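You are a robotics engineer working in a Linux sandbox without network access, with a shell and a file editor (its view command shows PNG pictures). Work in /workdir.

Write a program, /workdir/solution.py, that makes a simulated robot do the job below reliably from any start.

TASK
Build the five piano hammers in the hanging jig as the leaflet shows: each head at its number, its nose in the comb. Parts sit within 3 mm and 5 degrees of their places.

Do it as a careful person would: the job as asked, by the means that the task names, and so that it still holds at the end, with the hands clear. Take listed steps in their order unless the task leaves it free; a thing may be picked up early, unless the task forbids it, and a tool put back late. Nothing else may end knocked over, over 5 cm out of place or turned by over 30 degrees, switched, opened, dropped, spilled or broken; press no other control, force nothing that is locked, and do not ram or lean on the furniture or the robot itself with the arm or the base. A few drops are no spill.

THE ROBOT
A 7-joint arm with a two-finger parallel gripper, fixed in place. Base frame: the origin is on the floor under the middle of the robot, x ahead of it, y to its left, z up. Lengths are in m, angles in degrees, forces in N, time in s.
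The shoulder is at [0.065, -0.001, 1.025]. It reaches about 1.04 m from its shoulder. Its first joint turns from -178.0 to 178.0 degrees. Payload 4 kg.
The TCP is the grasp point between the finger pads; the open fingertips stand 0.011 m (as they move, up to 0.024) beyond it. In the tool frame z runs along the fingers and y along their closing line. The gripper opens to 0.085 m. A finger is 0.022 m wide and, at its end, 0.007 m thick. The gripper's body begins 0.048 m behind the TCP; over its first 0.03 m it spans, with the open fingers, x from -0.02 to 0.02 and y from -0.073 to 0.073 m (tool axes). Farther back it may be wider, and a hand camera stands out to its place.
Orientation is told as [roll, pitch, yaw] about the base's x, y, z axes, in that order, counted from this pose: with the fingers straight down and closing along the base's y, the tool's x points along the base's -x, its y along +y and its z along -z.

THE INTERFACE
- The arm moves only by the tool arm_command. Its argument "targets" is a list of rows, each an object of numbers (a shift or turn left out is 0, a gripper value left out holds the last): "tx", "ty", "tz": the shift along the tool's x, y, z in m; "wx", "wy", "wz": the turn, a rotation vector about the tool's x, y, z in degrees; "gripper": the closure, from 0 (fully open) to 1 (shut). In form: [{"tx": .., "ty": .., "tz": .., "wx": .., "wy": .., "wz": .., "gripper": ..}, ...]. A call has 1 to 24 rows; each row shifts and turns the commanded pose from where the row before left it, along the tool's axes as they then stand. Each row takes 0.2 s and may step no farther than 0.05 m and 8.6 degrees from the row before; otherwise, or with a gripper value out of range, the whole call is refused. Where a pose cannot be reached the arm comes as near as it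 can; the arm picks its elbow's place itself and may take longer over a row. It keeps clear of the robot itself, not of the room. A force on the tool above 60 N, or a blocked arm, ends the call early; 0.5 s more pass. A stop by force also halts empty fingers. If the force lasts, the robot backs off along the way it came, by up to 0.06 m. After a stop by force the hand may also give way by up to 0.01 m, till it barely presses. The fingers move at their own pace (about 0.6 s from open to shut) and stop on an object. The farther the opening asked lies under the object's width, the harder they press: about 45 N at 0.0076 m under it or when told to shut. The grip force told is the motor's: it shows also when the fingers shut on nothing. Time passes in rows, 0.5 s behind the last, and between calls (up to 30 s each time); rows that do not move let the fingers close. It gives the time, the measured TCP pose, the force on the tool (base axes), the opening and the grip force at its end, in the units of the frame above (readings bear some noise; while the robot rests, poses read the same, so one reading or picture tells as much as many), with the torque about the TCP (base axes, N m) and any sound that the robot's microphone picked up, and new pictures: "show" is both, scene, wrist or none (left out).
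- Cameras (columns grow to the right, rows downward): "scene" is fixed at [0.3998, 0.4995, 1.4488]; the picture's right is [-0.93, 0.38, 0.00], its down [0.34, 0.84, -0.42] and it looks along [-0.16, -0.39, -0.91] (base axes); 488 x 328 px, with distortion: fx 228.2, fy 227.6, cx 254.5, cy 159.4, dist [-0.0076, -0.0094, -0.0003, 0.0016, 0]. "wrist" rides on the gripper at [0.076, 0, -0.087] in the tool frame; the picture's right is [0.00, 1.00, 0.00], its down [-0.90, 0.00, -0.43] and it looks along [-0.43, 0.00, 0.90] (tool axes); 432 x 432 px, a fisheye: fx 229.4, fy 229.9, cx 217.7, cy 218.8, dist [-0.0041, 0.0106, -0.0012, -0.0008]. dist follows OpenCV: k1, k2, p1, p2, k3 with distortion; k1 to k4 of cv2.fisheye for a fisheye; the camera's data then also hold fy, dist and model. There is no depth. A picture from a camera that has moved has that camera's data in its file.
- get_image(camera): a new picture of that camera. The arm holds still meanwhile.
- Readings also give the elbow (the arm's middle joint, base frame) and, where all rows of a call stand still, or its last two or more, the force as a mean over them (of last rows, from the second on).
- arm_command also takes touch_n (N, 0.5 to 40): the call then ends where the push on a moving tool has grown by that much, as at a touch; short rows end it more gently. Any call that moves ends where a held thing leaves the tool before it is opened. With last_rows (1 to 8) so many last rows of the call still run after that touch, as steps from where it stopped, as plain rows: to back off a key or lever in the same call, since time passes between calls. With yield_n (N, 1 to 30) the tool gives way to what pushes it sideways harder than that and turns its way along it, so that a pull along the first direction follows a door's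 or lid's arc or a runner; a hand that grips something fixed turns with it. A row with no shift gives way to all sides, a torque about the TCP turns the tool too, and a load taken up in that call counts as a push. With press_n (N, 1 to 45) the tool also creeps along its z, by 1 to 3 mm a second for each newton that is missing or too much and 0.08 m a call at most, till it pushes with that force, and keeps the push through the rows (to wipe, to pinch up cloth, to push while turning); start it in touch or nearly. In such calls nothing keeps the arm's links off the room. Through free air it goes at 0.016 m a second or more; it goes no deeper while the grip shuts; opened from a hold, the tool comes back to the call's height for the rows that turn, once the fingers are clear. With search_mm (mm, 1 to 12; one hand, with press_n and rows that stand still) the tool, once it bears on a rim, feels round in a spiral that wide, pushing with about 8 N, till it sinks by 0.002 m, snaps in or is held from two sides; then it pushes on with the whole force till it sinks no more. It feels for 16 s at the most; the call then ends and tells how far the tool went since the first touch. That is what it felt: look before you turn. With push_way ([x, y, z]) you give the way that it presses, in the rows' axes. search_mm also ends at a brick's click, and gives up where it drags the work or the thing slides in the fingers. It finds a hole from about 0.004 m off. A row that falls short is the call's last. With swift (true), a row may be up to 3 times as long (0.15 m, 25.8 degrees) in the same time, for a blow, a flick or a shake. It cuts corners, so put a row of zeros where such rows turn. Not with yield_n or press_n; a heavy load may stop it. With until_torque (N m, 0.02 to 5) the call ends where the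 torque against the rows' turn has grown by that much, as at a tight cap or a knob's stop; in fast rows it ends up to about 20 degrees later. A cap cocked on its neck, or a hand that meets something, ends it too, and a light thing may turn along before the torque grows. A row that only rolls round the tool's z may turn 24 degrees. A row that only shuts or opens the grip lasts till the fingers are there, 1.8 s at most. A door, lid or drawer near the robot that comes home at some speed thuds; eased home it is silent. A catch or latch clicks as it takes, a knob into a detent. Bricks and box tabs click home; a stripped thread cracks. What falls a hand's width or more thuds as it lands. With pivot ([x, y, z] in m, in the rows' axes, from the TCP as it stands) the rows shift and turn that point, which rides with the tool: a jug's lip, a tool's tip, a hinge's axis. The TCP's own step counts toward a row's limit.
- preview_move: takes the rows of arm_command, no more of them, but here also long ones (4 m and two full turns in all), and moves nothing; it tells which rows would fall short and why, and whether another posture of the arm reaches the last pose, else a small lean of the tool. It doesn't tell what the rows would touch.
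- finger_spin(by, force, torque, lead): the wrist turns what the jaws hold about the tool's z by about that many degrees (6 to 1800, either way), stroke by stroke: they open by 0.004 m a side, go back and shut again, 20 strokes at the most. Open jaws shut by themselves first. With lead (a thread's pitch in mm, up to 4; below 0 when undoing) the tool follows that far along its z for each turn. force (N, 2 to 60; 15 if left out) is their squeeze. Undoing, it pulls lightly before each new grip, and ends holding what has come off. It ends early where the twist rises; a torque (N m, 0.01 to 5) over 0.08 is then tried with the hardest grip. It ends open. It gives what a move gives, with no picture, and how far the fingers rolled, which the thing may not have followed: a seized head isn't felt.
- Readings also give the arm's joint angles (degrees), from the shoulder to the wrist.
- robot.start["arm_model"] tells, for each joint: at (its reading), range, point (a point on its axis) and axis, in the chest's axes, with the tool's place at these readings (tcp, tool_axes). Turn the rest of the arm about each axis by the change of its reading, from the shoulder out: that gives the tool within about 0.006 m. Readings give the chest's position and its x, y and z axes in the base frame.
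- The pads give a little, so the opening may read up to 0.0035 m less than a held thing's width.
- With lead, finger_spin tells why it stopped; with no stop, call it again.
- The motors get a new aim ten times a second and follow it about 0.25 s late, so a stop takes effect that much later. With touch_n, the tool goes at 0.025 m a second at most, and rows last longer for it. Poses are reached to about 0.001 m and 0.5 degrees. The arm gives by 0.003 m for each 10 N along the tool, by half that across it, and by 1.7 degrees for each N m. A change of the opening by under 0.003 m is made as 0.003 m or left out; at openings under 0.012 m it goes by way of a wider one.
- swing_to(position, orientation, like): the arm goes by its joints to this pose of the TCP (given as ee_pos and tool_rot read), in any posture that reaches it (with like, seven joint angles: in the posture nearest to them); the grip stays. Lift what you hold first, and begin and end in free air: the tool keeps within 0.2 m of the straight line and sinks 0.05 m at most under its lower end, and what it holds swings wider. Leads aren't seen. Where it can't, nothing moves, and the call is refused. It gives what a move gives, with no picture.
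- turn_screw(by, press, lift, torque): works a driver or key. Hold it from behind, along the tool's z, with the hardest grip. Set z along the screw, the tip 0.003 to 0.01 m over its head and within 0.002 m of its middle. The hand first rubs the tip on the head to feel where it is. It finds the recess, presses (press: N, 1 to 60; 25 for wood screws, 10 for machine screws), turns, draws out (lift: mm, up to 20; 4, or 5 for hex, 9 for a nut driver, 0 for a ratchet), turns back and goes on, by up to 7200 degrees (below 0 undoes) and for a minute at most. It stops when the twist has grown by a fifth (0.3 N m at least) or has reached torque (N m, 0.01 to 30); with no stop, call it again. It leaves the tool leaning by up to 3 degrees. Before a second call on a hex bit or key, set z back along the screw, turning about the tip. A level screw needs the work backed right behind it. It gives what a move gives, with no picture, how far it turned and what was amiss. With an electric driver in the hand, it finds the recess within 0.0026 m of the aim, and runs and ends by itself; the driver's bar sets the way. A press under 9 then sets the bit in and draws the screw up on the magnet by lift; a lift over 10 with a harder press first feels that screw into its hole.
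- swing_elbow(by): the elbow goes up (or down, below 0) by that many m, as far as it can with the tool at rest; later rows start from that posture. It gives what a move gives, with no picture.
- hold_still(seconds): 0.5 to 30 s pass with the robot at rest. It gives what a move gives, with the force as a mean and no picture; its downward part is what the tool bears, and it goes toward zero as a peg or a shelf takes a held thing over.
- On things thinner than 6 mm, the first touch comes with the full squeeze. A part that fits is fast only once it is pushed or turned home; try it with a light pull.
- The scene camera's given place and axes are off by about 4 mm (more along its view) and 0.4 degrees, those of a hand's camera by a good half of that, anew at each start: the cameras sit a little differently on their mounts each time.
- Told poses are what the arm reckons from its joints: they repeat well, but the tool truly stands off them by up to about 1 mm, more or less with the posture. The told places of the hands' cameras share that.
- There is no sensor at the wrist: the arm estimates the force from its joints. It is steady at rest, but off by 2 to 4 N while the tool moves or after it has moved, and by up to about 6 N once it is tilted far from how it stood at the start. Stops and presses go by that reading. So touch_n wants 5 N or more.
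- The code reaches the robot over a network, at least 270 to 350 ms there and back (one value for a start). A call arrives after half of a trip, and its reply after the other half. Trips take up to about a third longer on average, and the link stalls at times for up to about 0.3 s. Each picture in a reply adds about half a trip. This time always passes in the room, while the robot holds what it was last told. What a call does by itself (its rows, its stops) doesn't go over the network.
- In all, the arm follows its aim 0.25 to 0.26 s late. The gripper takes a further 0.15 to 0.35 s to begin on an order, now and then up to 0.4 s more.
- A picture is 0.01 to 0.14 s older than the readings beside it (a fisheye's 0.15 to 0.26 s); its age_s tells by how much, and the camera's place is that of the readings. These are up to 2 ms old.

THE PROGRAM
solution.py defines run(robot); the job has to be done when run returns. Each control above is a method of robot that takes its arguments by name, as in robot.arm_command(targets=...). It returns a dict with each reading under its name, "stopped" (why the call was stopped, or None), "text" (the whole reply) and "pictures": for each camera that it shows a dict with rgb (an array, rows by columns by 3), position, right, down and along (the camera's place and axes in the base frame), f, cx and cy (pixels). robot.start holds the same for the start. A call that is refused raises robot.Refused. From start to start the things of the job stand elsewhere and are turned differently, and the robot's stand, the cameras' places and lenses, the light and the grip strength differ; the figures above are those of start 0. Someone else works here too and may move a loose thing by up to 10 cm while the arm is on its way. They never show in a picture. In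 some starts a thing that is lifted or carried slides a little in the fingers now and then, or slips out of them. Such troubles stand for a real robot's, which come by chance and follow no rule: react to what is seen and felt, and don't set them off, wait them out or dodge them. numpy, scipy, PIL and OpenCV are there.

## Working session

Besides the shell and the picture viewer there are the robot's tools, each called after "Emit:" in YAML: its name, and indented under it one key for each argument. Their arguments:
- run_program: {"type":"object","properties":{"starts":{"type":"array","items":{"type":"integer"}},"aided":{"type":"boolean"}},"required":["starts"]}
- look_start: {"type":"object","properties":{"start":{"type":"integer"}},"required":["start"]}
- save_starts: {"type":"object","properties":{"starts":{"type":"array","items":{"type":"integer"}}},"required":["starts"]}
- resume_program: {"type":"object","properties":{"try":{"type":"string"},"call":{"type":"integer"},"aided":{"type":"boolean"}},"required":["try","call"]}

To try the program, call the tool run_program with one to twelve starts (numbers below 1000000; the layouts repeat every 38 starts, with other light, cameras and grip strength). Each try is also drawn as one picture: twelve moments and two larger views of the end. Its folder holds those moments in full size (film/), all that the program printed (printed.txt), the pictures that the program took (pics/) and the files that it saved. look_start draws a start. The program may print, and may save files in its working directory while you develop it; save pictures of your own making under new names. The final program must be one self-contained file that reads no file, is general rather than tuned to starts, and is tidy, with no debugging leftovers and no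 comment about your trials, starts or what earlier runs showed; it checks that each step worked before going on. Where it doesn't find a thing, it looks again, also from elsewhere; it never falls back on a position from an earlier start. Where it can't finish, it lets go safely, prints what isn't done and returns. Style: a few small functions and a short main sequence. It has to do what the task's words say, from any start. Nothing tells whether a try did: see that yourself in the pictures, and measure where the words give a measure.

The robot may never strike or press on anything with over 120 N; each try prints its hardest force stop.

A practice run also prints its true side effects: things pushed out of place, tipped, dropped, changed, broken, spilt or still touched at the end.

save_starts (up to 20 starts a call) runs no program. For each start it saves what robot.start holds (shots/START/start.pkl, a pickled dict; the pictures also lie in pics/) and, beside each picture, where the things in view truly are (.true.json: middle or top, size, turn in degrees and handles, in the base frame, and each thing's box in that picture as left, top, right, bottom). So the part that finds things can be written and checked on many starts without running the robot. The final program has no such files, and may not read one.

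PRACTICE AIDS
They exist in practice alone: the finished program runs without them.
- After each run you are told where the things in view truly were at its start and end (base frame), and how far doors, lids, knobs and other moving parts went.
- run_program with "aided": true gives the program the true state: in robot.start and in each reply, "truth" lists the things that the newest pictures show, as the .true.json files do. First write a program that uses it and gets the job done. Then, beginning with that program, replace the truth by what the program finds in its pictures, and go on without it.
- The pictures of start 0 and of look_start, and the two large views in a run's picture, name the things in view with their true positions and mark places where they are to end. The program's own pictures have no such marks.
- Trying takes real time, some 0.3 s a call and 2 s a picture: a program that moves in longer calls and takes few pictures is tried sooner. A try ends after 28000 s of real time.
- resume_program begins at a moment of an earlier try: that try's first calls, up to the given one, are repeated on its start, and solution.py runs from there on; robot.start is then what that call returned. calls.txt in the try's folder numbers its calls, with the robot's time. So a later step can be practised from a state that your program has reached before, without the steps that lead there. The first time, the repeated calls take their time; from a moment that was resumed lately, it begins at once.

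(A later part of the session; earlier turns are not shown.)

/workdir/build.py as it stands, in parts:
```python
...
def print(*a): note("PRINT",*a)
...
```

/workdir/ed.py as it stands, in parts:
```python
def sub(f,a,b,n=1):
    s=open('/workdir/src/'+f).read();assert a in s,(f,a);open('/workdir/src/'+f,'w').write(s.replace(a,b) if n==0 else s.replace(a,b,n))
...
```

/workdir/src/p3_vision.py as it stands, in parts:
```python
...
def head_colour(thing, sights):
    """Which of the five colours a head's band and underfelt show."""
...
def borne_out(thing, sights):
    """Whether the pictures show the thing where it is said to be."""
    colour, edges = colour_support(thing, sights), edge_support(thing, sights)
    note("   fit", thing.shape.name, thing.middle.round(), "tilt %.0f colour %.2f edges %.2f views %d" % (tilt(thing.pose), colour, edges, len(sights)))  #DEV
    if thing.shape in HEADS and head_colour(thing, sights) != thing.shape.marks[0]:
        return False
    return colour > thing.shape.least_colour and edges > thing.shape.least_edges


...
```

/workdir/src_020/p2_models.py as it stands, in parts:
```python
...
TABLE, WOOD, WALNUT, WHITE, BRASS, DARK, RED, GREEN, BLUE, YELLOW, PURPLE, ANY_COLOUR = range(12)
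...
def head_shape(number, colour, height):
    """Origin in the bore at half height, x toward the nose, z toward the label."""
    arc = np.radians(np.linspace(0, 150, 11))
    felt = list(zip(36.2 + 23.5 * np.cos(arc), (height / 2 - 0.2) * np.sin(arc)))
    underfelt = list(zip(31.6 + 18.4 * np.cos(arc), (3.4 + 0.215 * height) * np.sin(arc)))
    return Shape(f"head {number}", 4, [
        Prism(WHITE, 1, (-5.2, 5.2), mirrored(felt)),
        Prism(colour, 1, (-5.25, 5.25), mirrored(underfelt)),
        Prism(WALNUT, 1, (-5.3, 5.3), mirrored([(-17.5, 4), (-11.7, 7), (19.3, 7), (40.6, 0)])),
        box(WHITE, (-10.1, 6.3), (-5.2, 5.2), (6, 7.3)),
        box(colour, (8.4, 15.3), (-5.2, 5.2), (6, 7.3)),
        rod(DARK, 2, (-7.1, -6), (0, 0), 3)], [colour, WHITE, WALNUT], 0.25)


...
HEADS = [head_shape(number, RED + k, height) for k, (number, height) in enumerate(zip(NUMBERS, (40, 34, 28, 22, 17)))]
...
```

```bash
cd /workdir && export OMP_NUM_THREADS=1 OPENBLAS_NUM_THREADS=1 && cat ed.py build.py tf.py lg.sh && python - <<'E'
from ed import sub
sub('src/p3_vision.py','''    if thing.shape in HEADS and head_colour(thing, sights) != thing.shape.marks[0]:
        return False
''','''    if thing.shape in HEADS and (edges + colour / 2 < 0.88 or head_colour(thing, sights) != thing.shape.marks[0]):
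        return False
''')
sub('src/p2_models.py','[colour, WHITE, WALNUT], 0.25)','[colour, WHITE, WALNUT], 0.05)') if '[colour, WHITE, WALNUT], 0.25)' in open('src/p2_models.py').read() else print('not in p2')
E
grep -n "WALNUT\], 0" src/*
```

```text
def sub(f,a,b,n=1):
    s=open('/workdir/src/'+f).read();assert a in s,(f,a);open('/workdir/src/'+f,'w').write(s.replace(a,b) if n==0 else s.replace(a,b,n))
def span(f,a,b,new):
    s=open('/workdir/src/'+f).read();i=s.index(a);j=s.index(b,i) if b else len(s);open('/workdir/src/'+f,'w').write(s[:i]+new+s[j:])
"""build.py [final | extra.py]: concatenates src into solution.py"""
import glob,sys
src=''.join(open(f).read() for f in sorted(glob.glob('/workdir/src/p*.py')))
if sys.argv[1:]==['final']:
    src=''.join(l for l in src.splitlines(True) if not l.rstrip().endswith('#DEV'))
else:
    src+='''

import pickle,time,traceback
_log=open("out.txt","w")
np.set_printoptions(precision=2,suppress=True,linewidth=170)
_calls=[]
def note(*a): _log.write("[%d] "%len(_calls)+" ".join(map(str,a))+"\\n");_log.flush()
def print(*a): note("PRINT",*a)
class Recorder:
    def __init__(s,robot): s.robot=robot;s.start=robot.start;s.Refused=robot.Refused;s.f=open("calls.pkl","wb");pickle.dump(("start",{},robot.start),s.f)
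    def __getattr__(s,name):
        def call(**k):
            _calls.append(name)
            try: r=getattr(s.robot,name)(**k)
            except s.Refused as e: pickle.dump((name,k,str(e)),s.f);s.f.flush();raise
            pickle.dump((name,k,r),s.f);s.f.flush();return r
        return call
'''+''.join(open(f).read() for f in sys.argv[1:])+'''
_run=run
def run(robot):
    try: _run(Recorder(robot))
    except Exception: note(traceback.format_exc())
    note("END cpu %.0f"%time.process_time())
'''
open('/workdir/solution.py','w').write(src)
"""tf.py runs: first-survey recognition against the truth; saves the benches in bn/"""
from rep import *
from state import Dummy,start_of,SH
import truths,re
from multiprocessing import Pool
os.makedirs('bn',exist_ok=True)
def survey_of(run):
    k=int(re.match(r'\[(\d+)',[l for l in open('runs/%s/out.txt'%run) if ' mount ' in l][0])[1])
    return views(run,0,k)[-11:]
def bench0(run):
    b=Bench(Arm(Dummy(start_of(run))));J,b.arm.mount=mount_of(run);b.jig=Thing(JIG,J);return b
def compare(things,T):
    out=[];left=[t for t in things if t.shape in PARTS];worst=0
    for t in T:
        if not t['name'].startswith('hammer'): continue
        c=np.multiply(t['centre'],1000);kind=t['name'].split()[1]
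        m=min((p for p in left if p.shape.name.startswith(kind)),key=lambda p:norm(p.middle-c),default=None)
        if m is None or norm(m.middle-c)>12: out.append('MISSED %s %s tilt %d'%(kind,c,t['tilt']));continue
        left.remove(m);e=norm(m.middle-c);dt=abs(tilt(m.pose)-t['tilt'])
        if kind=='shank': dt=min(dt,abs(180-tilt(m.pose)-t['tilt']))
        if e>3.5 or dt>6: out.append('OFF %s %s by %s tilt %.0f/%d'%(m.shape.name,c,(m.middle-c).round(1),tilt(m.pose),t['tilt']))
    return out+['EXTRA %s %s'%(p.shape.name,p.middle.round()) for p in left]+['NO '+s.name for s in(BLOCK,BOARD,LEAFLET) if not any(t.shape is s for t in things)]
def save_bench(run,b): pickle.dump(([(t.shape.name,t.pose) for t in b.loose],b.clutter),open('bn/%s.pkl'%run,'wb'))
def load_bench(run):
    b=bench0(run);L,b.clutter=pickle.load(open('bn/%s.pkl'%run,'rb'));b.loose=[Thing(SH[n],T) for n,T in L];return b
def one(run):
    LOG.clear();t0=time.process_time();V=survey_of(run);b=bench0(run);b.search(V,0);save_bench(run,b)
    open('v/%s.txt'%run,'w').write('\n'.join(LOG)+'\n');n=int(run.split('start')[1])%38
    print(run,n,'%.0fs'%(time.process_time()-t0),'fits',sum('  fit' in l for l in LOG),*compare(b.loose,truths.things(n)),sep=' | ',flush=True)
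def runs(args): return [os.path.basename(f) for a in args for f in sorted(glob.glob('runs/'+a))]
if __name__=='__main__': Pool(1).map(one,runs(sys.argv[1:]),1)
for r in "$@"; do echo == $r; grep -E "PRINT|Trace|Error|END|gone \[\(|askew|stopped|refused|off |DROP|SLID .[^]]*([3-9]|[1-9][0-9])[.]|MOVE.*(array|cost [0-9][0-9]|cost [3-9])" runs/$r/out.txt | sed 's/array//; s/Looking again, because//' | cut -c1-150 | uniq -f1; done
src/p2_models.py:33:        rod(DARK, 2, (-7.1, -6), (0, 0), 3)], [colour, WHITE, WALNUT], 0.25)Traceback (most recent call last):
  File "<stdin>", line 2, in <module>
  File "/workdir/ed.py", line 2, in sub
    s=open('/workdir/src/'+f).read();assert a in s,(f,a);open('/workdir/src/'+f,'w').write(s.replace(a,b) if n==0 else s.replace(a,b,n))
      ~~~~^^^^^^^^^^^^^^^^^^^
FileNotFoundError: [Errno 2] No such file or directory: '/workdir/src/src/p3_vision.py'
```

```bash
cd /workdir && export OMP_NUM_THREADS=1 OPENBLAS_NUM_THREADS=1 && python - <<'E'
from ed import sub
sub('p3_vision.py','''    if thing.shape in HEADS and head_colour(thing, sights) != thing.shape.marks[0]:
        return False
''','''    if thing.shape in HEADS and (edges + colour / 2 < 0.88 or head_colour(thing, sights) != thing.shape.marks[0]):
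        return False
''')
sub('p2_models.py','[colour, WHITE, WALNUT], 0.25)','[colour, WHITE, WALNUT], 0.05)')
E
python build.py && head -20 rep.py && time python tf.py '020*' '021*'
```

```text
from dev import *
def calls(run):
    out=[]
    with open('/workdir/runs/%s/calls.pkl'%run,'rb') as f:
        while True:
            try: out.append(pickle.load(f))
            except Exception: return out
def mount_of(run):
    import re
    l=[l for l in open('/workdir/runs/%s/out.txt'%run) if ' mount ' in l][0];n=[float(x) for x in re.findall(r'-?\d+\.?\d*',l)]
    return pose(*n[1:4],yaw=n[4]),twist(n[5:11])
def views(run,a=0,b=10**9):
    J,m=mount_of(run);out=[]
    for k,(n,kw,r) in enumerate(calls(run)):
        if a<=k<=b and k and isinstance(r,dict) and r['pictures'].get('wrist'):
            p=r['pictures']['wrist'];v=View(p,m,Thing(hand_shape(min(85,round(r['grip_width']*1000))),toolpose(r)));v.rgb=p['rgb'];v.k=k;v.rd=r;out.append(v)
    return out
020_start154 | 2 | 23s | fits | 13
020_start155 | 3 | 20s | fits | 13
020_start157 | 5 | 18s | fits | 13
020_start161 | 9 | 21s | fits | 13
020_start182 | 30 | 19s | fits | 13
020_start189 | 37 | 20s | fits | 13
021_start163 | 11 | 20s | fits | 13
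021_start166 | 14 | 20s | fits | 13
021_start167 | 15 | 23s | fits | 13
021_start195 | 5 | 20s | fits | 13
021_start199 | 9 | 28s | fits | 13
real	3m52.981s
user	3m49.693s
sys	0m2.387s
```

Emit:
run_program:
  starts: [53,58,59,60,62]
  aided: true

```text
start 53: the program ran to its end; ended at 2689 s after 1125 calls; force stops 0; side effects: none; picture: runs/022_start53/film.png
truly, at the start (base frame, m): hammer butt middle [0.566, 0.205, 0.758], turned 158.0 degrees; hammer shank middle [0.314, 0.132, 0.803], turned -95.0 degrees; hammer head middle [0.565, -0.331, 0.778], turned 170.0 degrees; hammer butt middle [0.339, 0.071, 0.758], turned -92.0 degrees; hammer shank middle [0.354, 0.129, 0.803], turned -95.0 degrees; hammer head middle [0.382, -0.327, 0.753], turned -10.0 degrees; hammer butt middle [0.646, -0.046, 0.758], turned -93.0 degrees; hammer shank middle [0.394, 0.126, 0.803], turned -95.0 degrees; hammer head middle [0.609, -0.339, 0.778], turned 170.0 degrees; hammer butt middle [0.616, 0.044, 0.758], turned 40.0 degrees; hammer shank middle [0.434, 0.123, 0.803], turned -95.0 degrees; hammer head middle [0.479, -0.316, 0.778], turned 170.0 degrees; hammer butt middle [0.776, 0.129, 0.758], turned -15.0 degrees; hammer shank middle [0.474, 0.119, 0.803], turned -95.0 degrees; hammer head middle [0.522, -0.323, 0.778], turned 170.0 degrees; shank block middle [0.394, 0.126, 0.754], turned -95.0 degrees
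truly, at the end (base frame, m): hammer butt middle [0.467, -0.038, 0.774], turned -90.0 degrees; hammer shank middle [0.481, -0.122, 0.835], turned -91.0 degrees; hammer head middle [0.504, 0.004, 0.888], turned -90.0 degrees; hammer butt middle [0.467, -0.164, 0.774], turned -90.0 degrees; hammer shank middle [0.481, -0.08, 0.835], turned -1.0 degrees; hammer head middle [0.504, -0.037, 0.888], turned -89.0 degrees; hammer butt middle [0.467, -0.122, 0.774], turned -90.0 degrees; hammer shank middle [0.481, -0.038, 0.835], turned 0.0 degrees; hammer head middle [0.504, -0.08, 0.888], turned -89.0 degrees; hammer butt middle [0.467, 0.004, 0.774], turned -90.0 degrees; hammer shank middle [0.481, 0.004, 0.835], turned 19.0 degrees; hammer head middle [0.504, -0.122, 0.888], turned -89.0 degrees; hammer butt middle [0.467, -0.08, 0.774], turned -90.0 degrees; hammer shank middle [0.481, -0.164, 0.836], turned 75.0 degrees; hammer head middle [0.504, -0.163, 0.888], turned -89.0 degrees; peg board middle [0.52, -0.32, 0.761], turned -100.0 degrees

start 58: the program ran to its end; ended at 1601 s after 807 calls; force stops 0; side effects: none; picture: runs/022_start58/film.png
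truly, at the start (base frame, m): hammer butt middle [0.325, -0.203, 0.758], turned 105.0 degrees; hammer shank middle [0.337, -0.32, 0.803], turned 164.0 degrees; hammer head middle [-0.022, -0.395, 0.752], turned 0.0 degrees; hammer butt middle [0.396, -0.35, 0.758], turned 10.0 degrees; hammer shank middle [0.327, -0.359, 0.803], turned 164.0 degrees; hammer head middle [-0.105, -0.22, 0.754], turned 48.0 degrees; hammer butt middle [0.283, -0.555, 0.758], turned -6.0 degrees; hammer shank middle [0.316, -0.397, 0.803], turned 164.0 degrees; hammer head middle [-0.144, -0.535, 0.778], turned 81.0 degrees; hammer butt middle [0.407, -0.496, 0.758], turned -147.0 degrees; hammer shank middle [0.305, -0.436, 0.803], turned 164.0 degrees; hammer head middle [-0.122, -0.405, 0.778], turned 81.0 degrees; hammer butt middle [0.152, -0.234, 0.758], turned -29.0 degrees; hammer shank middle [0.294, -0.474, 0.803], turned 164.0 degrees; hammer head middle [-0.129, -0.448, 0.778], turned 81.0 degrees; shank block middle [0.316, -0.397, 0.754], turned 164.0 degrees
truly, at the end (base frame, m): hammer butt middle [0.078, -0.367, 0.774], turned -180.0 degrees; hammer shank middle [0.036, -0.381, 0.836], turned -90.0 degrees; hammer head middle [0.204, -0.404, 0.888], turned -180.0 degrees; hammer butt middle [0.12, -0.367, 0.774], turned -180.0 degrees; hammer shank middle [0.078, -0.381, 0.836], turned -150.0 degrees; hammer head middle [0.161, -0.404, 0.888], turned 180.0 degrees; hammer butt middle [0.162, -0.367, 0.774], turned -180.0 degrees; hammer head middle [0.12, -0.404, 0.888], turned -180.0 degrees; hammer butt middle [0.036, -0.367, 0.774], turned -180.0 degrees; hammer shank middle [0.204, -0.381, 0.835], turned -60.0 degrees; hammer head middle [0.078, -0.404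, 0.888], turned -180.0 degrees; hammer butt middle [0.204, -0.367, 0.774], turned 180.0 degrees; hammer head middle [0.036, -0.404, 0.888], turned -180.0 degrees; peg board middle [-0.128, -0.45, 0.761], turned 171.0 degrees; soft pedal middle [-0.275, -0.341, 0.748], turned 180.0 degrees; shank block middle [0.316, -0.397, 0.754], turned 165.0 degrees

start 59: the program ran to its end; ended at 2901 s after 1236 calls; force stops 0; side effects: none; picture: runs/022_start59/film.png
truly, at the start (base frame, m): hammer butt middle [0.294, 0.376, 0.758], turned -118.0 degrees; hammer shank middle [0.424, 0.301, 0.803], turned -71.0 degrees; hammer head middle [0.547, -0.137, 0.759], turned 99.0 degrees; hammer butt middle [0.398, 0.029, 0.758], turned -124.0 degrees; hammer shank middle [0.462, 0.314, 0.803], turned -71.0 degrees; hammer head middle [0.372, -0.114, 0.745], turned 114.0 degrees; hammer butt middle [0.405, 0.241, 0.758], turned -104.0 degrees; hammer shank middle [0.5, 0.327, 0.803], turned -71.0 degrees; hammer head middle [0.59, -0.087, 0.778], turned 179.0 degrees; hammer butt middle [0.317, 0.189, 0.758], turned -7.0 degrees; hammer shank middle [0.538, 0.34, 0.803], turned -71.0 degrees; hammer head middle [0.458, -0.085, 0.778], turned 179.0 degrees; hammer butt middle [0.651, 0.262, 0.758], turned -147.0 degrees; hammer shank middle [0.576, 0.353, 0.803], turned -71.0 degrees; hammer head middle [0.502, -0.086, 0.778], turned 179.0 degrees; shank block middle [0.5, 0.327, 0.754], turned -71.0 degrees
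truly, at the end (base frame, m): hammer butt middle [0.467, 0.036, 0.774], turned -90.0 degrees; hammer head middle [0.504, 0.204, 0.888], turned -90.0 degrees; hammer butt middle [0.467, 0.204, 0.774], turned -90.0 degrees; hammer head middle [0.504, 0.162, 0.888], turned -90.0 degrees; hammer butt middle [0.467, 0.162, 0.774], turned -90.0 degrees; hammer head middle [0.504, 0.121, 0.888], turned -91.0 degrees; hammer butt middle [0.467, 0.12, 0.774], turned -90.0 degrees; hammer shank middle [0.481, 0.078, 0.835], turned 120.0 degrees; hammer head middle [0.504, 0.079, 0.888], turned -89.0 degrees; hammer butt middle [0.467, 0.078, 0.774], turned -90.0 degrees; hammer shank middle [0.481, 0.036, 0.835], turned 120.0 degrees; hammer head middle [0.504, 0.036, 0.888], turned -90.0 degrees; peg board middle [0.5, -0.084, 0.761], turned -91.0 degrees; soft pedal middle [0.441, -0.275, 0.748], turned -90.0 degrees; shank block middle [0.5, 0.327, 0.754], turned -71.0 degrees; sustain pedal middle [0.419, -0.339, 0.748], turned -90.0 degrees

start 60: the program ran to its end; ended at 1852 s after 846 calls; force stops 0; side effects: none; picture: runs/022_start60/film.png
truly, at the start (base frame, m): hammer butt middle [0.334, 0.139, 0.758], turned 33.0 degrees; hammer shank middle [0.452, 0.216, 0.803], turned -105.0 degrees; hammer head middle [0.476, -0.307, 0.756], turned -102.0 degrees; hammer butt middle [0.323, -0.065, 0.758], turned 87.0 degrees; hammer shank middle [0.49, 0.205, 0.803], turned -105.0 degrees; hammer head middle [0.378, -0.298, 0.745], turned -97.0 degrees; hammer butt middle [0.714, 0.185, 0.758], turned 124.0 degrees; hammer shank middle [0.529, 0.195, 0.803], turned -105.0 degrees; hammer head middle [0.558, -0.189, 0.778], turned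 -173.0 degrees; hammer butt middle [0.401, 0.046, 0.758], turned -97.0 degrees; hammer shank middle [0.568, 0.184, 0.803], turned -105.0 degrees; hammer head middle [0.427, -0.204, 0.778], turned -173.0 degrees; hammer butt middle [0.327, 0.233, 0.758], turned -124.0 degrees; hammer shank middle [0.606, 0.174, 0.803], turned -105.0 degrees; hammer head middle [0.47, -0.199, 0.778], turned -173.0 degrees; shank block middle [0.529, 0.195, 0.754], turned -105.0 degrees
truly, at the end (base frame, m): hammer butt middle [0.467, 0.02, 0.774], turned -90.0 degrees; hammer shank middle [0.481, -0.064, 0.835], turned 180.0 degrees; hammer head middle [0.504, 0.104, 0.888], turned -90.0 degrees; hammer butt middle [0.467, 0.062, 0.774], turned -90.0 degrees; hammer shank middle [0.481, -0.022, 0.835], turned 180.0 degrees; hammer head middle [0.504, 0.063, 0.888], turned -90.0 degrees; hammer butt middle [0.467, -0.022, 0.774], turned -90.0 degrees; hammer shank middle [0.481, 0.063, 0.835], turned 120.0 degrees; hammer head middle [0.504, 0.021, 0.888], turned -90.0 degrees; hammer butt middle [0.467, 0.104, 0.774], turned -90.0 degrees; hammer shank middle [0.481, 0.104, 0.835], turned 120.0 degrees; hammer head middle [0.504, -0.021, 0.888], turned -89.0 degrees; hammer butt middle [0.467, -0.064, 0.774], turned -90.0 degrees; hammer shank middle [0.481, 0.02, 0.835], turned 120.0 degrees; hammer head middle [0.504, -0.063, 0.888], turned -90.0 degrees; peg board middle [0.471, -0.197, 0.761], turned -83.0 degrees

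start 62: the program ran to its end; ended at 1857 s after 879 calls; force stops 0; side effects: none; picture: runs/022_start62/film.png
truly, at the start (base frame, m): hammer butt middle [0.452, -0.366, 0.758], turned 10.0 degrees; hammer shank middle [0.364, -0.338, 0.803], turned -169.0 degrees; hammer head middle [0.038, -0.401, 0.757], turned 75.0 degrees; hammer butt middle [0.145, -0.304, 0.758], turned -121.0 degrees; hammer shank middle [0.372, -0.377, 0.803], turned -169.0 degrees; hammer head middle [-0.13, -0.287, 0.754], turned 10.0 degrees; hammer butt middle [0.219, -0.308, 0.758], turned -27.0 degrees; hammer shank middle [0.379, -0.416, 0.803], turned -169.0 degrees; hammer head middle [-0.062, -0.458, 0.778], turned 90.0 degrees; hammer butt middle [0.494, -0.4, 0.758], turned 177.0 degrees; hammer shank middle [0.386, -0.455, 0.803], turned -169.0 degrees; hammer head middle [-0.062, -0.326, 0.778], turned 90.0 degrees; hammer butt middle [0.203, -0.526, 0.758], turned -175.0 degrees; hammer shank middle [0.394, -0.495, 0.803], turned -169.0 degrees; hammer head middle [-0.062, -0.37, 0.778], turned 90.0 degrees; peg board middle [-0.06, -0.37, 0.761], turned 180.0 degrees
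truly, at the end (base frame, m): hammer butt middle [0.17, -0.367, 0.774], turned 180.0 degrees; hammer head middle [0.254, -0.404, 0.888], turned -180.0 degrees; hammer butt middle [0.254, -0.367, 0.774], turned 180.0 degrees; hammer shank middle [0.254, -0.381, 0.835], turned 120.0 degrees; hammer head middle [0.212, -0.404, 0.888], turned 180.0 degrees; hammer butt middle [0.212, -0.367, 0.774], turned 180.0 degrees; hammer head middle [0.17, -0.404, 0.888], turned -180.0 degrees; hammer butt middle [0.128, -0.367, 0.774], turned 180.0 degrees; hammer shank middle [0.128, -0.381, 0.835], turned 30.0 degrees; hammer head middle [0.128, -0.404, 0.888], turned 179.0 degrees; hammer butt middle [0.086, -0.367, 0.774], turned -180.0 degrees; hammer shank middle [0.087, -0.381, 0.836], turned 31.0 degrees; hammer head middle [0.086, -0.404, 0.888], turned 179.0 degrees; peg board middle [-0.06, -0.369, 0.761], turned -180.0 degrees; soft pedal middle [-0.225, -0.341, 0.748], turned 180.0 degrees; shank block middle [0.378, -0.415, 0.754], turned -169.0 degrees
```

```bash
cd /workdir && sh lg.sh 022_start53 022_start58 022_start59 022_start60 022_start62; cat endt.py; python endt.py '022*'
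```

```text
== 022_start53
[163] MOVE butt to (([175., -35.,  18.]), 'tilt 0') t 401.1 w 12 cost 0.1 9.5 lean 0 0
[247] MOVE butt to (([-140.,  -80.,   18.]), 'tilt 0') t 568.4 w 48 cost 1.1 10.6 lean 0 0
[348]   stopped: the held thing left the tool; the commanded pose is now the measured one
[348] PRINT  the shank slipped out of the fingers.
[387]   stopped: stopped in row 4: the held thing left the tool; the commanded pose is now the measured one
[387] PRINT  the shank slipped out of the fingers.
[599] PRINT  no part for shank 88 is within reach.
[656]   stopped: the held thing left the tool; the commanded pose is now the measured one
[656] PRINT  the shank slipped out of the fingers.
[710] MOVE shank to shank 88 t 1783.6 w 5.7 cost 10.2 11.6 lean 40 50
[806] MOVE head 22 to (([-140.,  -95.,    7.]), 'tilt 90') t 1975.3 w 14.4 cost 3.1 23.1 lean 11 0
[828]   load SLID [  0.6   0.1   0.2  -0.1 -13.5  -0.3] 0.68
[828] PRINT  the head 22 has slid too far in the fingers.
[880] MOVE head 22 to (([-155., -140.,   17.]), 'tilt 0') t 2158.6 w 77.2 cost 11.5 21.9 lean 46 45
[1125] PRINT All five hammers stand in the jig.
[1125] END cpu 268
== 022_start58
[32] MOVE head 1 to (([ 190., -125.,    6.]), 'tilt 90') t 109.3 w 77.2 cost 6.5 28.3 lean 14 10
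[51]   load SLID [ 1.4 -0.1 -0.2 -0.   3.1  0. ] 0.72
[162] MOVE butt to butt 44 t 389.2 w 12 cost 4.5 4.6 lean 10 10
[529] MOVE head 1 to (([175., -65.,  20.]), 'tilt 0') t 1064.1 w 77.2 cost 13.4 24.4 lean 45 45
[807] PRINT All five hammers stand in the jig.
[807] END cpu 156
== 022_start59
[116] MOVE head 88 to (([-125.,  -65.,    8.]), 'tilt 0') t 288.4 w 10.6 cost 0.1 11.4 lean 3 0
[154] MOVE head 66 to (([175., -50.,  11.]), 'tilt 0') t 353.1 w 10.6 cost 0.1 11.5 lean 2 0
[556] MOVE head 1 to (([-140.,   55.,   20.]), 'tilt 0') t 1113.6 w 77.2 cost 11.3 23.5 lean 44 45
[558] PRINT  there is no free way for the arm.
[585] MOVE head 1 to (([-140.,   40.,   20.]), 'tilt 0') t 1214.2 w 77.2 cost 11.3 23.4 lean 44 45
[586] PRINT  there is no free way for the arm.
[614] MOVE head 1 to (([-140.,   55.,   20.]), 'tilt 0') t 1327.8 w 77.2 cost 11.8 24.4 lean 44 45
[615] PRINT  there is no free way for the arm.
[643] MOVE head 1 to (([-140.,   55.,    7.]), 'tilt 90') t 1441.5 w 14.4 cost 3.5 24.5 lean 1 0
[681] MOVE head 1 to (([-140.,   55.,   20.]), 'tilt 0') t 1522.0 w 77.2 cost 12.4 23.1 lean 56 35
[764] MOVE head 22 to (([-140.,   70.,   17.]), 'tilt 0') t 1690.4 w 77.2 cost 12.7 24.6 lean 60 30
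[772]   off [ -0.2 -23.3   0.3  -0.4  -0.   -0.1] [-122.1, 110.7, -86.1, 144.9, 102.1, 44.8, 3.2]
[773]   off [  1.3 -22.7  -0.1  -0.4   0.1  -0.1] [-122.3, 110.9, -85.9, 145.0, 102.3, 44.8, 3.3]
[774]   off [  1.5 -21.2   0.5  -0.4   0.1  -0.1] [-122.4, 110.9, -85.8, 145.2, 102.5, 44.9, 3.1]
[774] PRINT  a pose could not be reached.
[804] MOVE head 22 to (([-140.,   40.,   17.]), 'tilt 0') t 1831.0 w 77.2 cost 12.7 24.6 lean 60 30
[810]   off [  0.6 -23.1   0.4  -0.4   0.1  -0.1] [-122.2, 110.5, -85.8, 145.0, 102.5, 44.4, 3.0]
[811]   off [  1.4 -21.7   0.2  -0.4  -0.   -0.1] [-122.4, 111.2, -86.0, 145.2, 102.5, 45.2, 3.1]
[812]   off [  1.1 -20.4  -0.2  -0.8   0.1   0.2] [-122.1, 111.0, -86.0, 145.0, 101.9, 45.0, 3.7]
[812] PRINT  a pose could not be reached.
[813]   off [ 89.6   3.3 -49.7  -1.1  -0.2  -0.4] [-120.8, 99.2, -86.0, 144.9, 97.4, 35.0, 0.3]
[843] MOVE head 22 to (([-140.,   70.,   17.]), 'tilt 0') t 1965.0 w 77.2 cost 13.7 25.9 lean 60 30
[849]   off [  0.9 -22.9   0.8  -0.3   0.2  -0.1] [-122.2, 110.8, -86.1, 145.1, 102.5, 45.0, 2.9]
[850]   off [  0.8 -21.4   0.6  -0.6  -0.3   0. ] [-122.7, 111.1, -85.6, 144.9, 101.6, 44.5, 4.4]
[851]   off [  1.2 -20.    0.9  -0.7  -0.3   0.1] [-122.8, 111.1, -85.6, 145.1, 101.7, 44.5, 4.3]
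[851] PRINT  a pose could not be reached.
[852]   off [ 89.2   4.1 -49.8  -1.1  -0.2   0.2] [-120.7, 98.8, -85.8, 144.9, 97.3, 34.7, 1.0]
[882] MOVE head 22 to (([-140.,   70.,   17.]), 'tilt 0') t 2096.5 w 77.2 cost 13.4 25.4 lean 65 25
[888]   off [ -0.3 -16.6   0.5  -0.   -0.1   0. ] [-113.4, 79.5, -46.9, 145.1, 61.0, -13.7, 54.4]
[889]   off [ -0.5 -16.9   0.6   0.1  -0.1   0. ] [-113.9, 79.9, -47.6, 145.0, 59.2, -13.0, 56.2]
[890]   off [  0.7 -15.3   0.3  -0.1  -0.1   0. ] [-113.8, 80.0, -47.1, 145.1, 59.3, -13.3, 56.5]
[890] PRINT  a pose could not be reached.
[891]   off [ 81.6   9.  -36.2  -1.4  -0.3  -0.1] [-120.5, 80.9, -65.1, 145.0, -70.7, -3.1, 175.5]
[921] MOVE head 22 to (([-140.,  100.,    5.]), 'tilt 90') t 2225.1 w 77.2 cost 6.4 28.6 lean 5 5
[959] MOVE head 22 to (([-140.,   70.,   17.]), 'tilt 0') t 2306.8 w 77.2 cost 13.3 23.9 lean 60 30
[998] MOVE head 22 to head 22 t 2378.7 w 10.6 cost 3.1 3.8 lean 8 20
[1093] PRINT  there is no room to take the head 66.
[1236] PRINT All five hammers stand in the jig.
[1236] END cpu 264
== 022_start60
[526] MOVE head 22 to (([-140.,  145.,    5.]), 'tilt 90') t 1129.0 w 14.4 cost 3.8 24.9 lean 0 0
[566] MOVE head 22 to (([-140.,  160.,   18.]), 'tilt 0') t 1214.3 w 77.2 cost 12.1 22.4 lean 45 45
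[575] PRINT  the head 22 does not lie as it seemed to.
[604] MOVE head 22 to (([-140.,  145.,   17.]), 'tilt 0') t 1346.8 w 77.2 cost 11.8 22.9 lean 50 40
[846] PRINT All five hammers stand in the jig.
[846] END cpu 155
== 022_start62
[208] MOVE butt to (([175.,  40.,  18.]), 'tilt 0') t 494.1 w 12 cost 0.1 9.1 lean 0 0
[519] MOVE head 1 to (([ 190., -215.,    6.]), 'tilt 90') t 1121.8 w 14.4 cost 7.9 28.0 lean 1 1
[534]   off [-2.3 -5.1 -1.5  0.6 -0.4  0.7] [-92.5, 31.1, 3.4, 117.4, -3.4, 31.4, -132.4]
[561] MOVE head 1 to (([ 190., -170.,   20.]), 'tilt 0') t 1219.1 w 77.2 cost 11.6 21.8 lean 50 40
[644] MOVE head 22 to (([ 190., -290.,   17.]), 'tilt 0') t 1399.3 w 10.5 cost 5.0 14.8 lean 7 5
[879] PRINT All five hammers stand in the jig.
[879] END cpu 222
"""endt.py runs: the last truth of each part, in the jig's frame"""
from tf import *
for run in runs(sys.argv[1:]):
    C=calls(run);J,_=mount_of(run);last={}
    for c in C[-30:]:
        for t in (c[2].get('truth',[]) if isinstance(c[2],dict) else []):
            if t['name'].startswith('hammer'):
                p=placed(inv(J),np.multiply([t['centre']],1000))[0];last[(t['name'][7:],-round(p[1]/42))]=(p,t['tilt'],t['yaw'])
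    print(run,*['%s '%k+' '.join('%.0f,%.0f,%.0f/%d'%(p[0],p[1]+42*i,p[2],tl) for (n,i),(p,tl,y) in sorted(last.items()) if n==k) for k in('butt','shank','head')],sep='\n   ')
022_start53
   butt -12,0,34/0 -12,0,34/0 -12,0,34/0 -12,0,34/0 -12,0,34/0
   shank 2,0,95/2 2,0,95/2 2,0,95/2 2,0,95/1 2,0,96/178
   head 25,0,148/5 25,1,148/6 25,0,148/5 25,0,148/4 25,1,148/5
022_start58
   butt -14,1,34/0 -14,1,34/0 -14,1,34/0 -14,1,34/0 -14,1,34/0
   shank 0,1,95/1 0,1,95/1 0,1,95/1 0,1,96/1 0,1,96/2
   head 23,1,148/6 23,-0,148/5 23,1,148/5 23,1,148/5 23,1,148/5
022_start59
   butt -13,0,34/0 -13,0,34/0 -13,0,34/0 -13,0,34/0 -13,0,34/0
   shank 1,0,95/1 1,0,95/1 1,1,96/2 1,0,95/1 1,0,95/1
   head 24,0,148/6 24,0,148/5 24,1,148/5 24,1,148/5 24,0,148/4
022_start60
   butt -13,-1,34/0 -14,-1,34/0 -14,-1,34/0 -14,-1,34/0 -14,-1,34/0
   shank 1,-1,95/2 0,-0,95/1 0,-1,95/1 0,-1,95/1 0,-1,95/1
   head 24,-1,148/6 23,-0,148/6 23,-0,148/6 23,-0,148/5 23,-0,148/4
022_start62
   butt -12,0,34/0 -12,0,34/0 -12,0,34/0 -12,0,34/0 -12,0,34/0
   shank 2,0,95/2 2,0,95/1 2,0,95/1 2,0,95/1 2,1,96/1
   head 25,0,148/6 25,0,148/5 25,0,148/5 25,0,148/5 25,0,148/4
```

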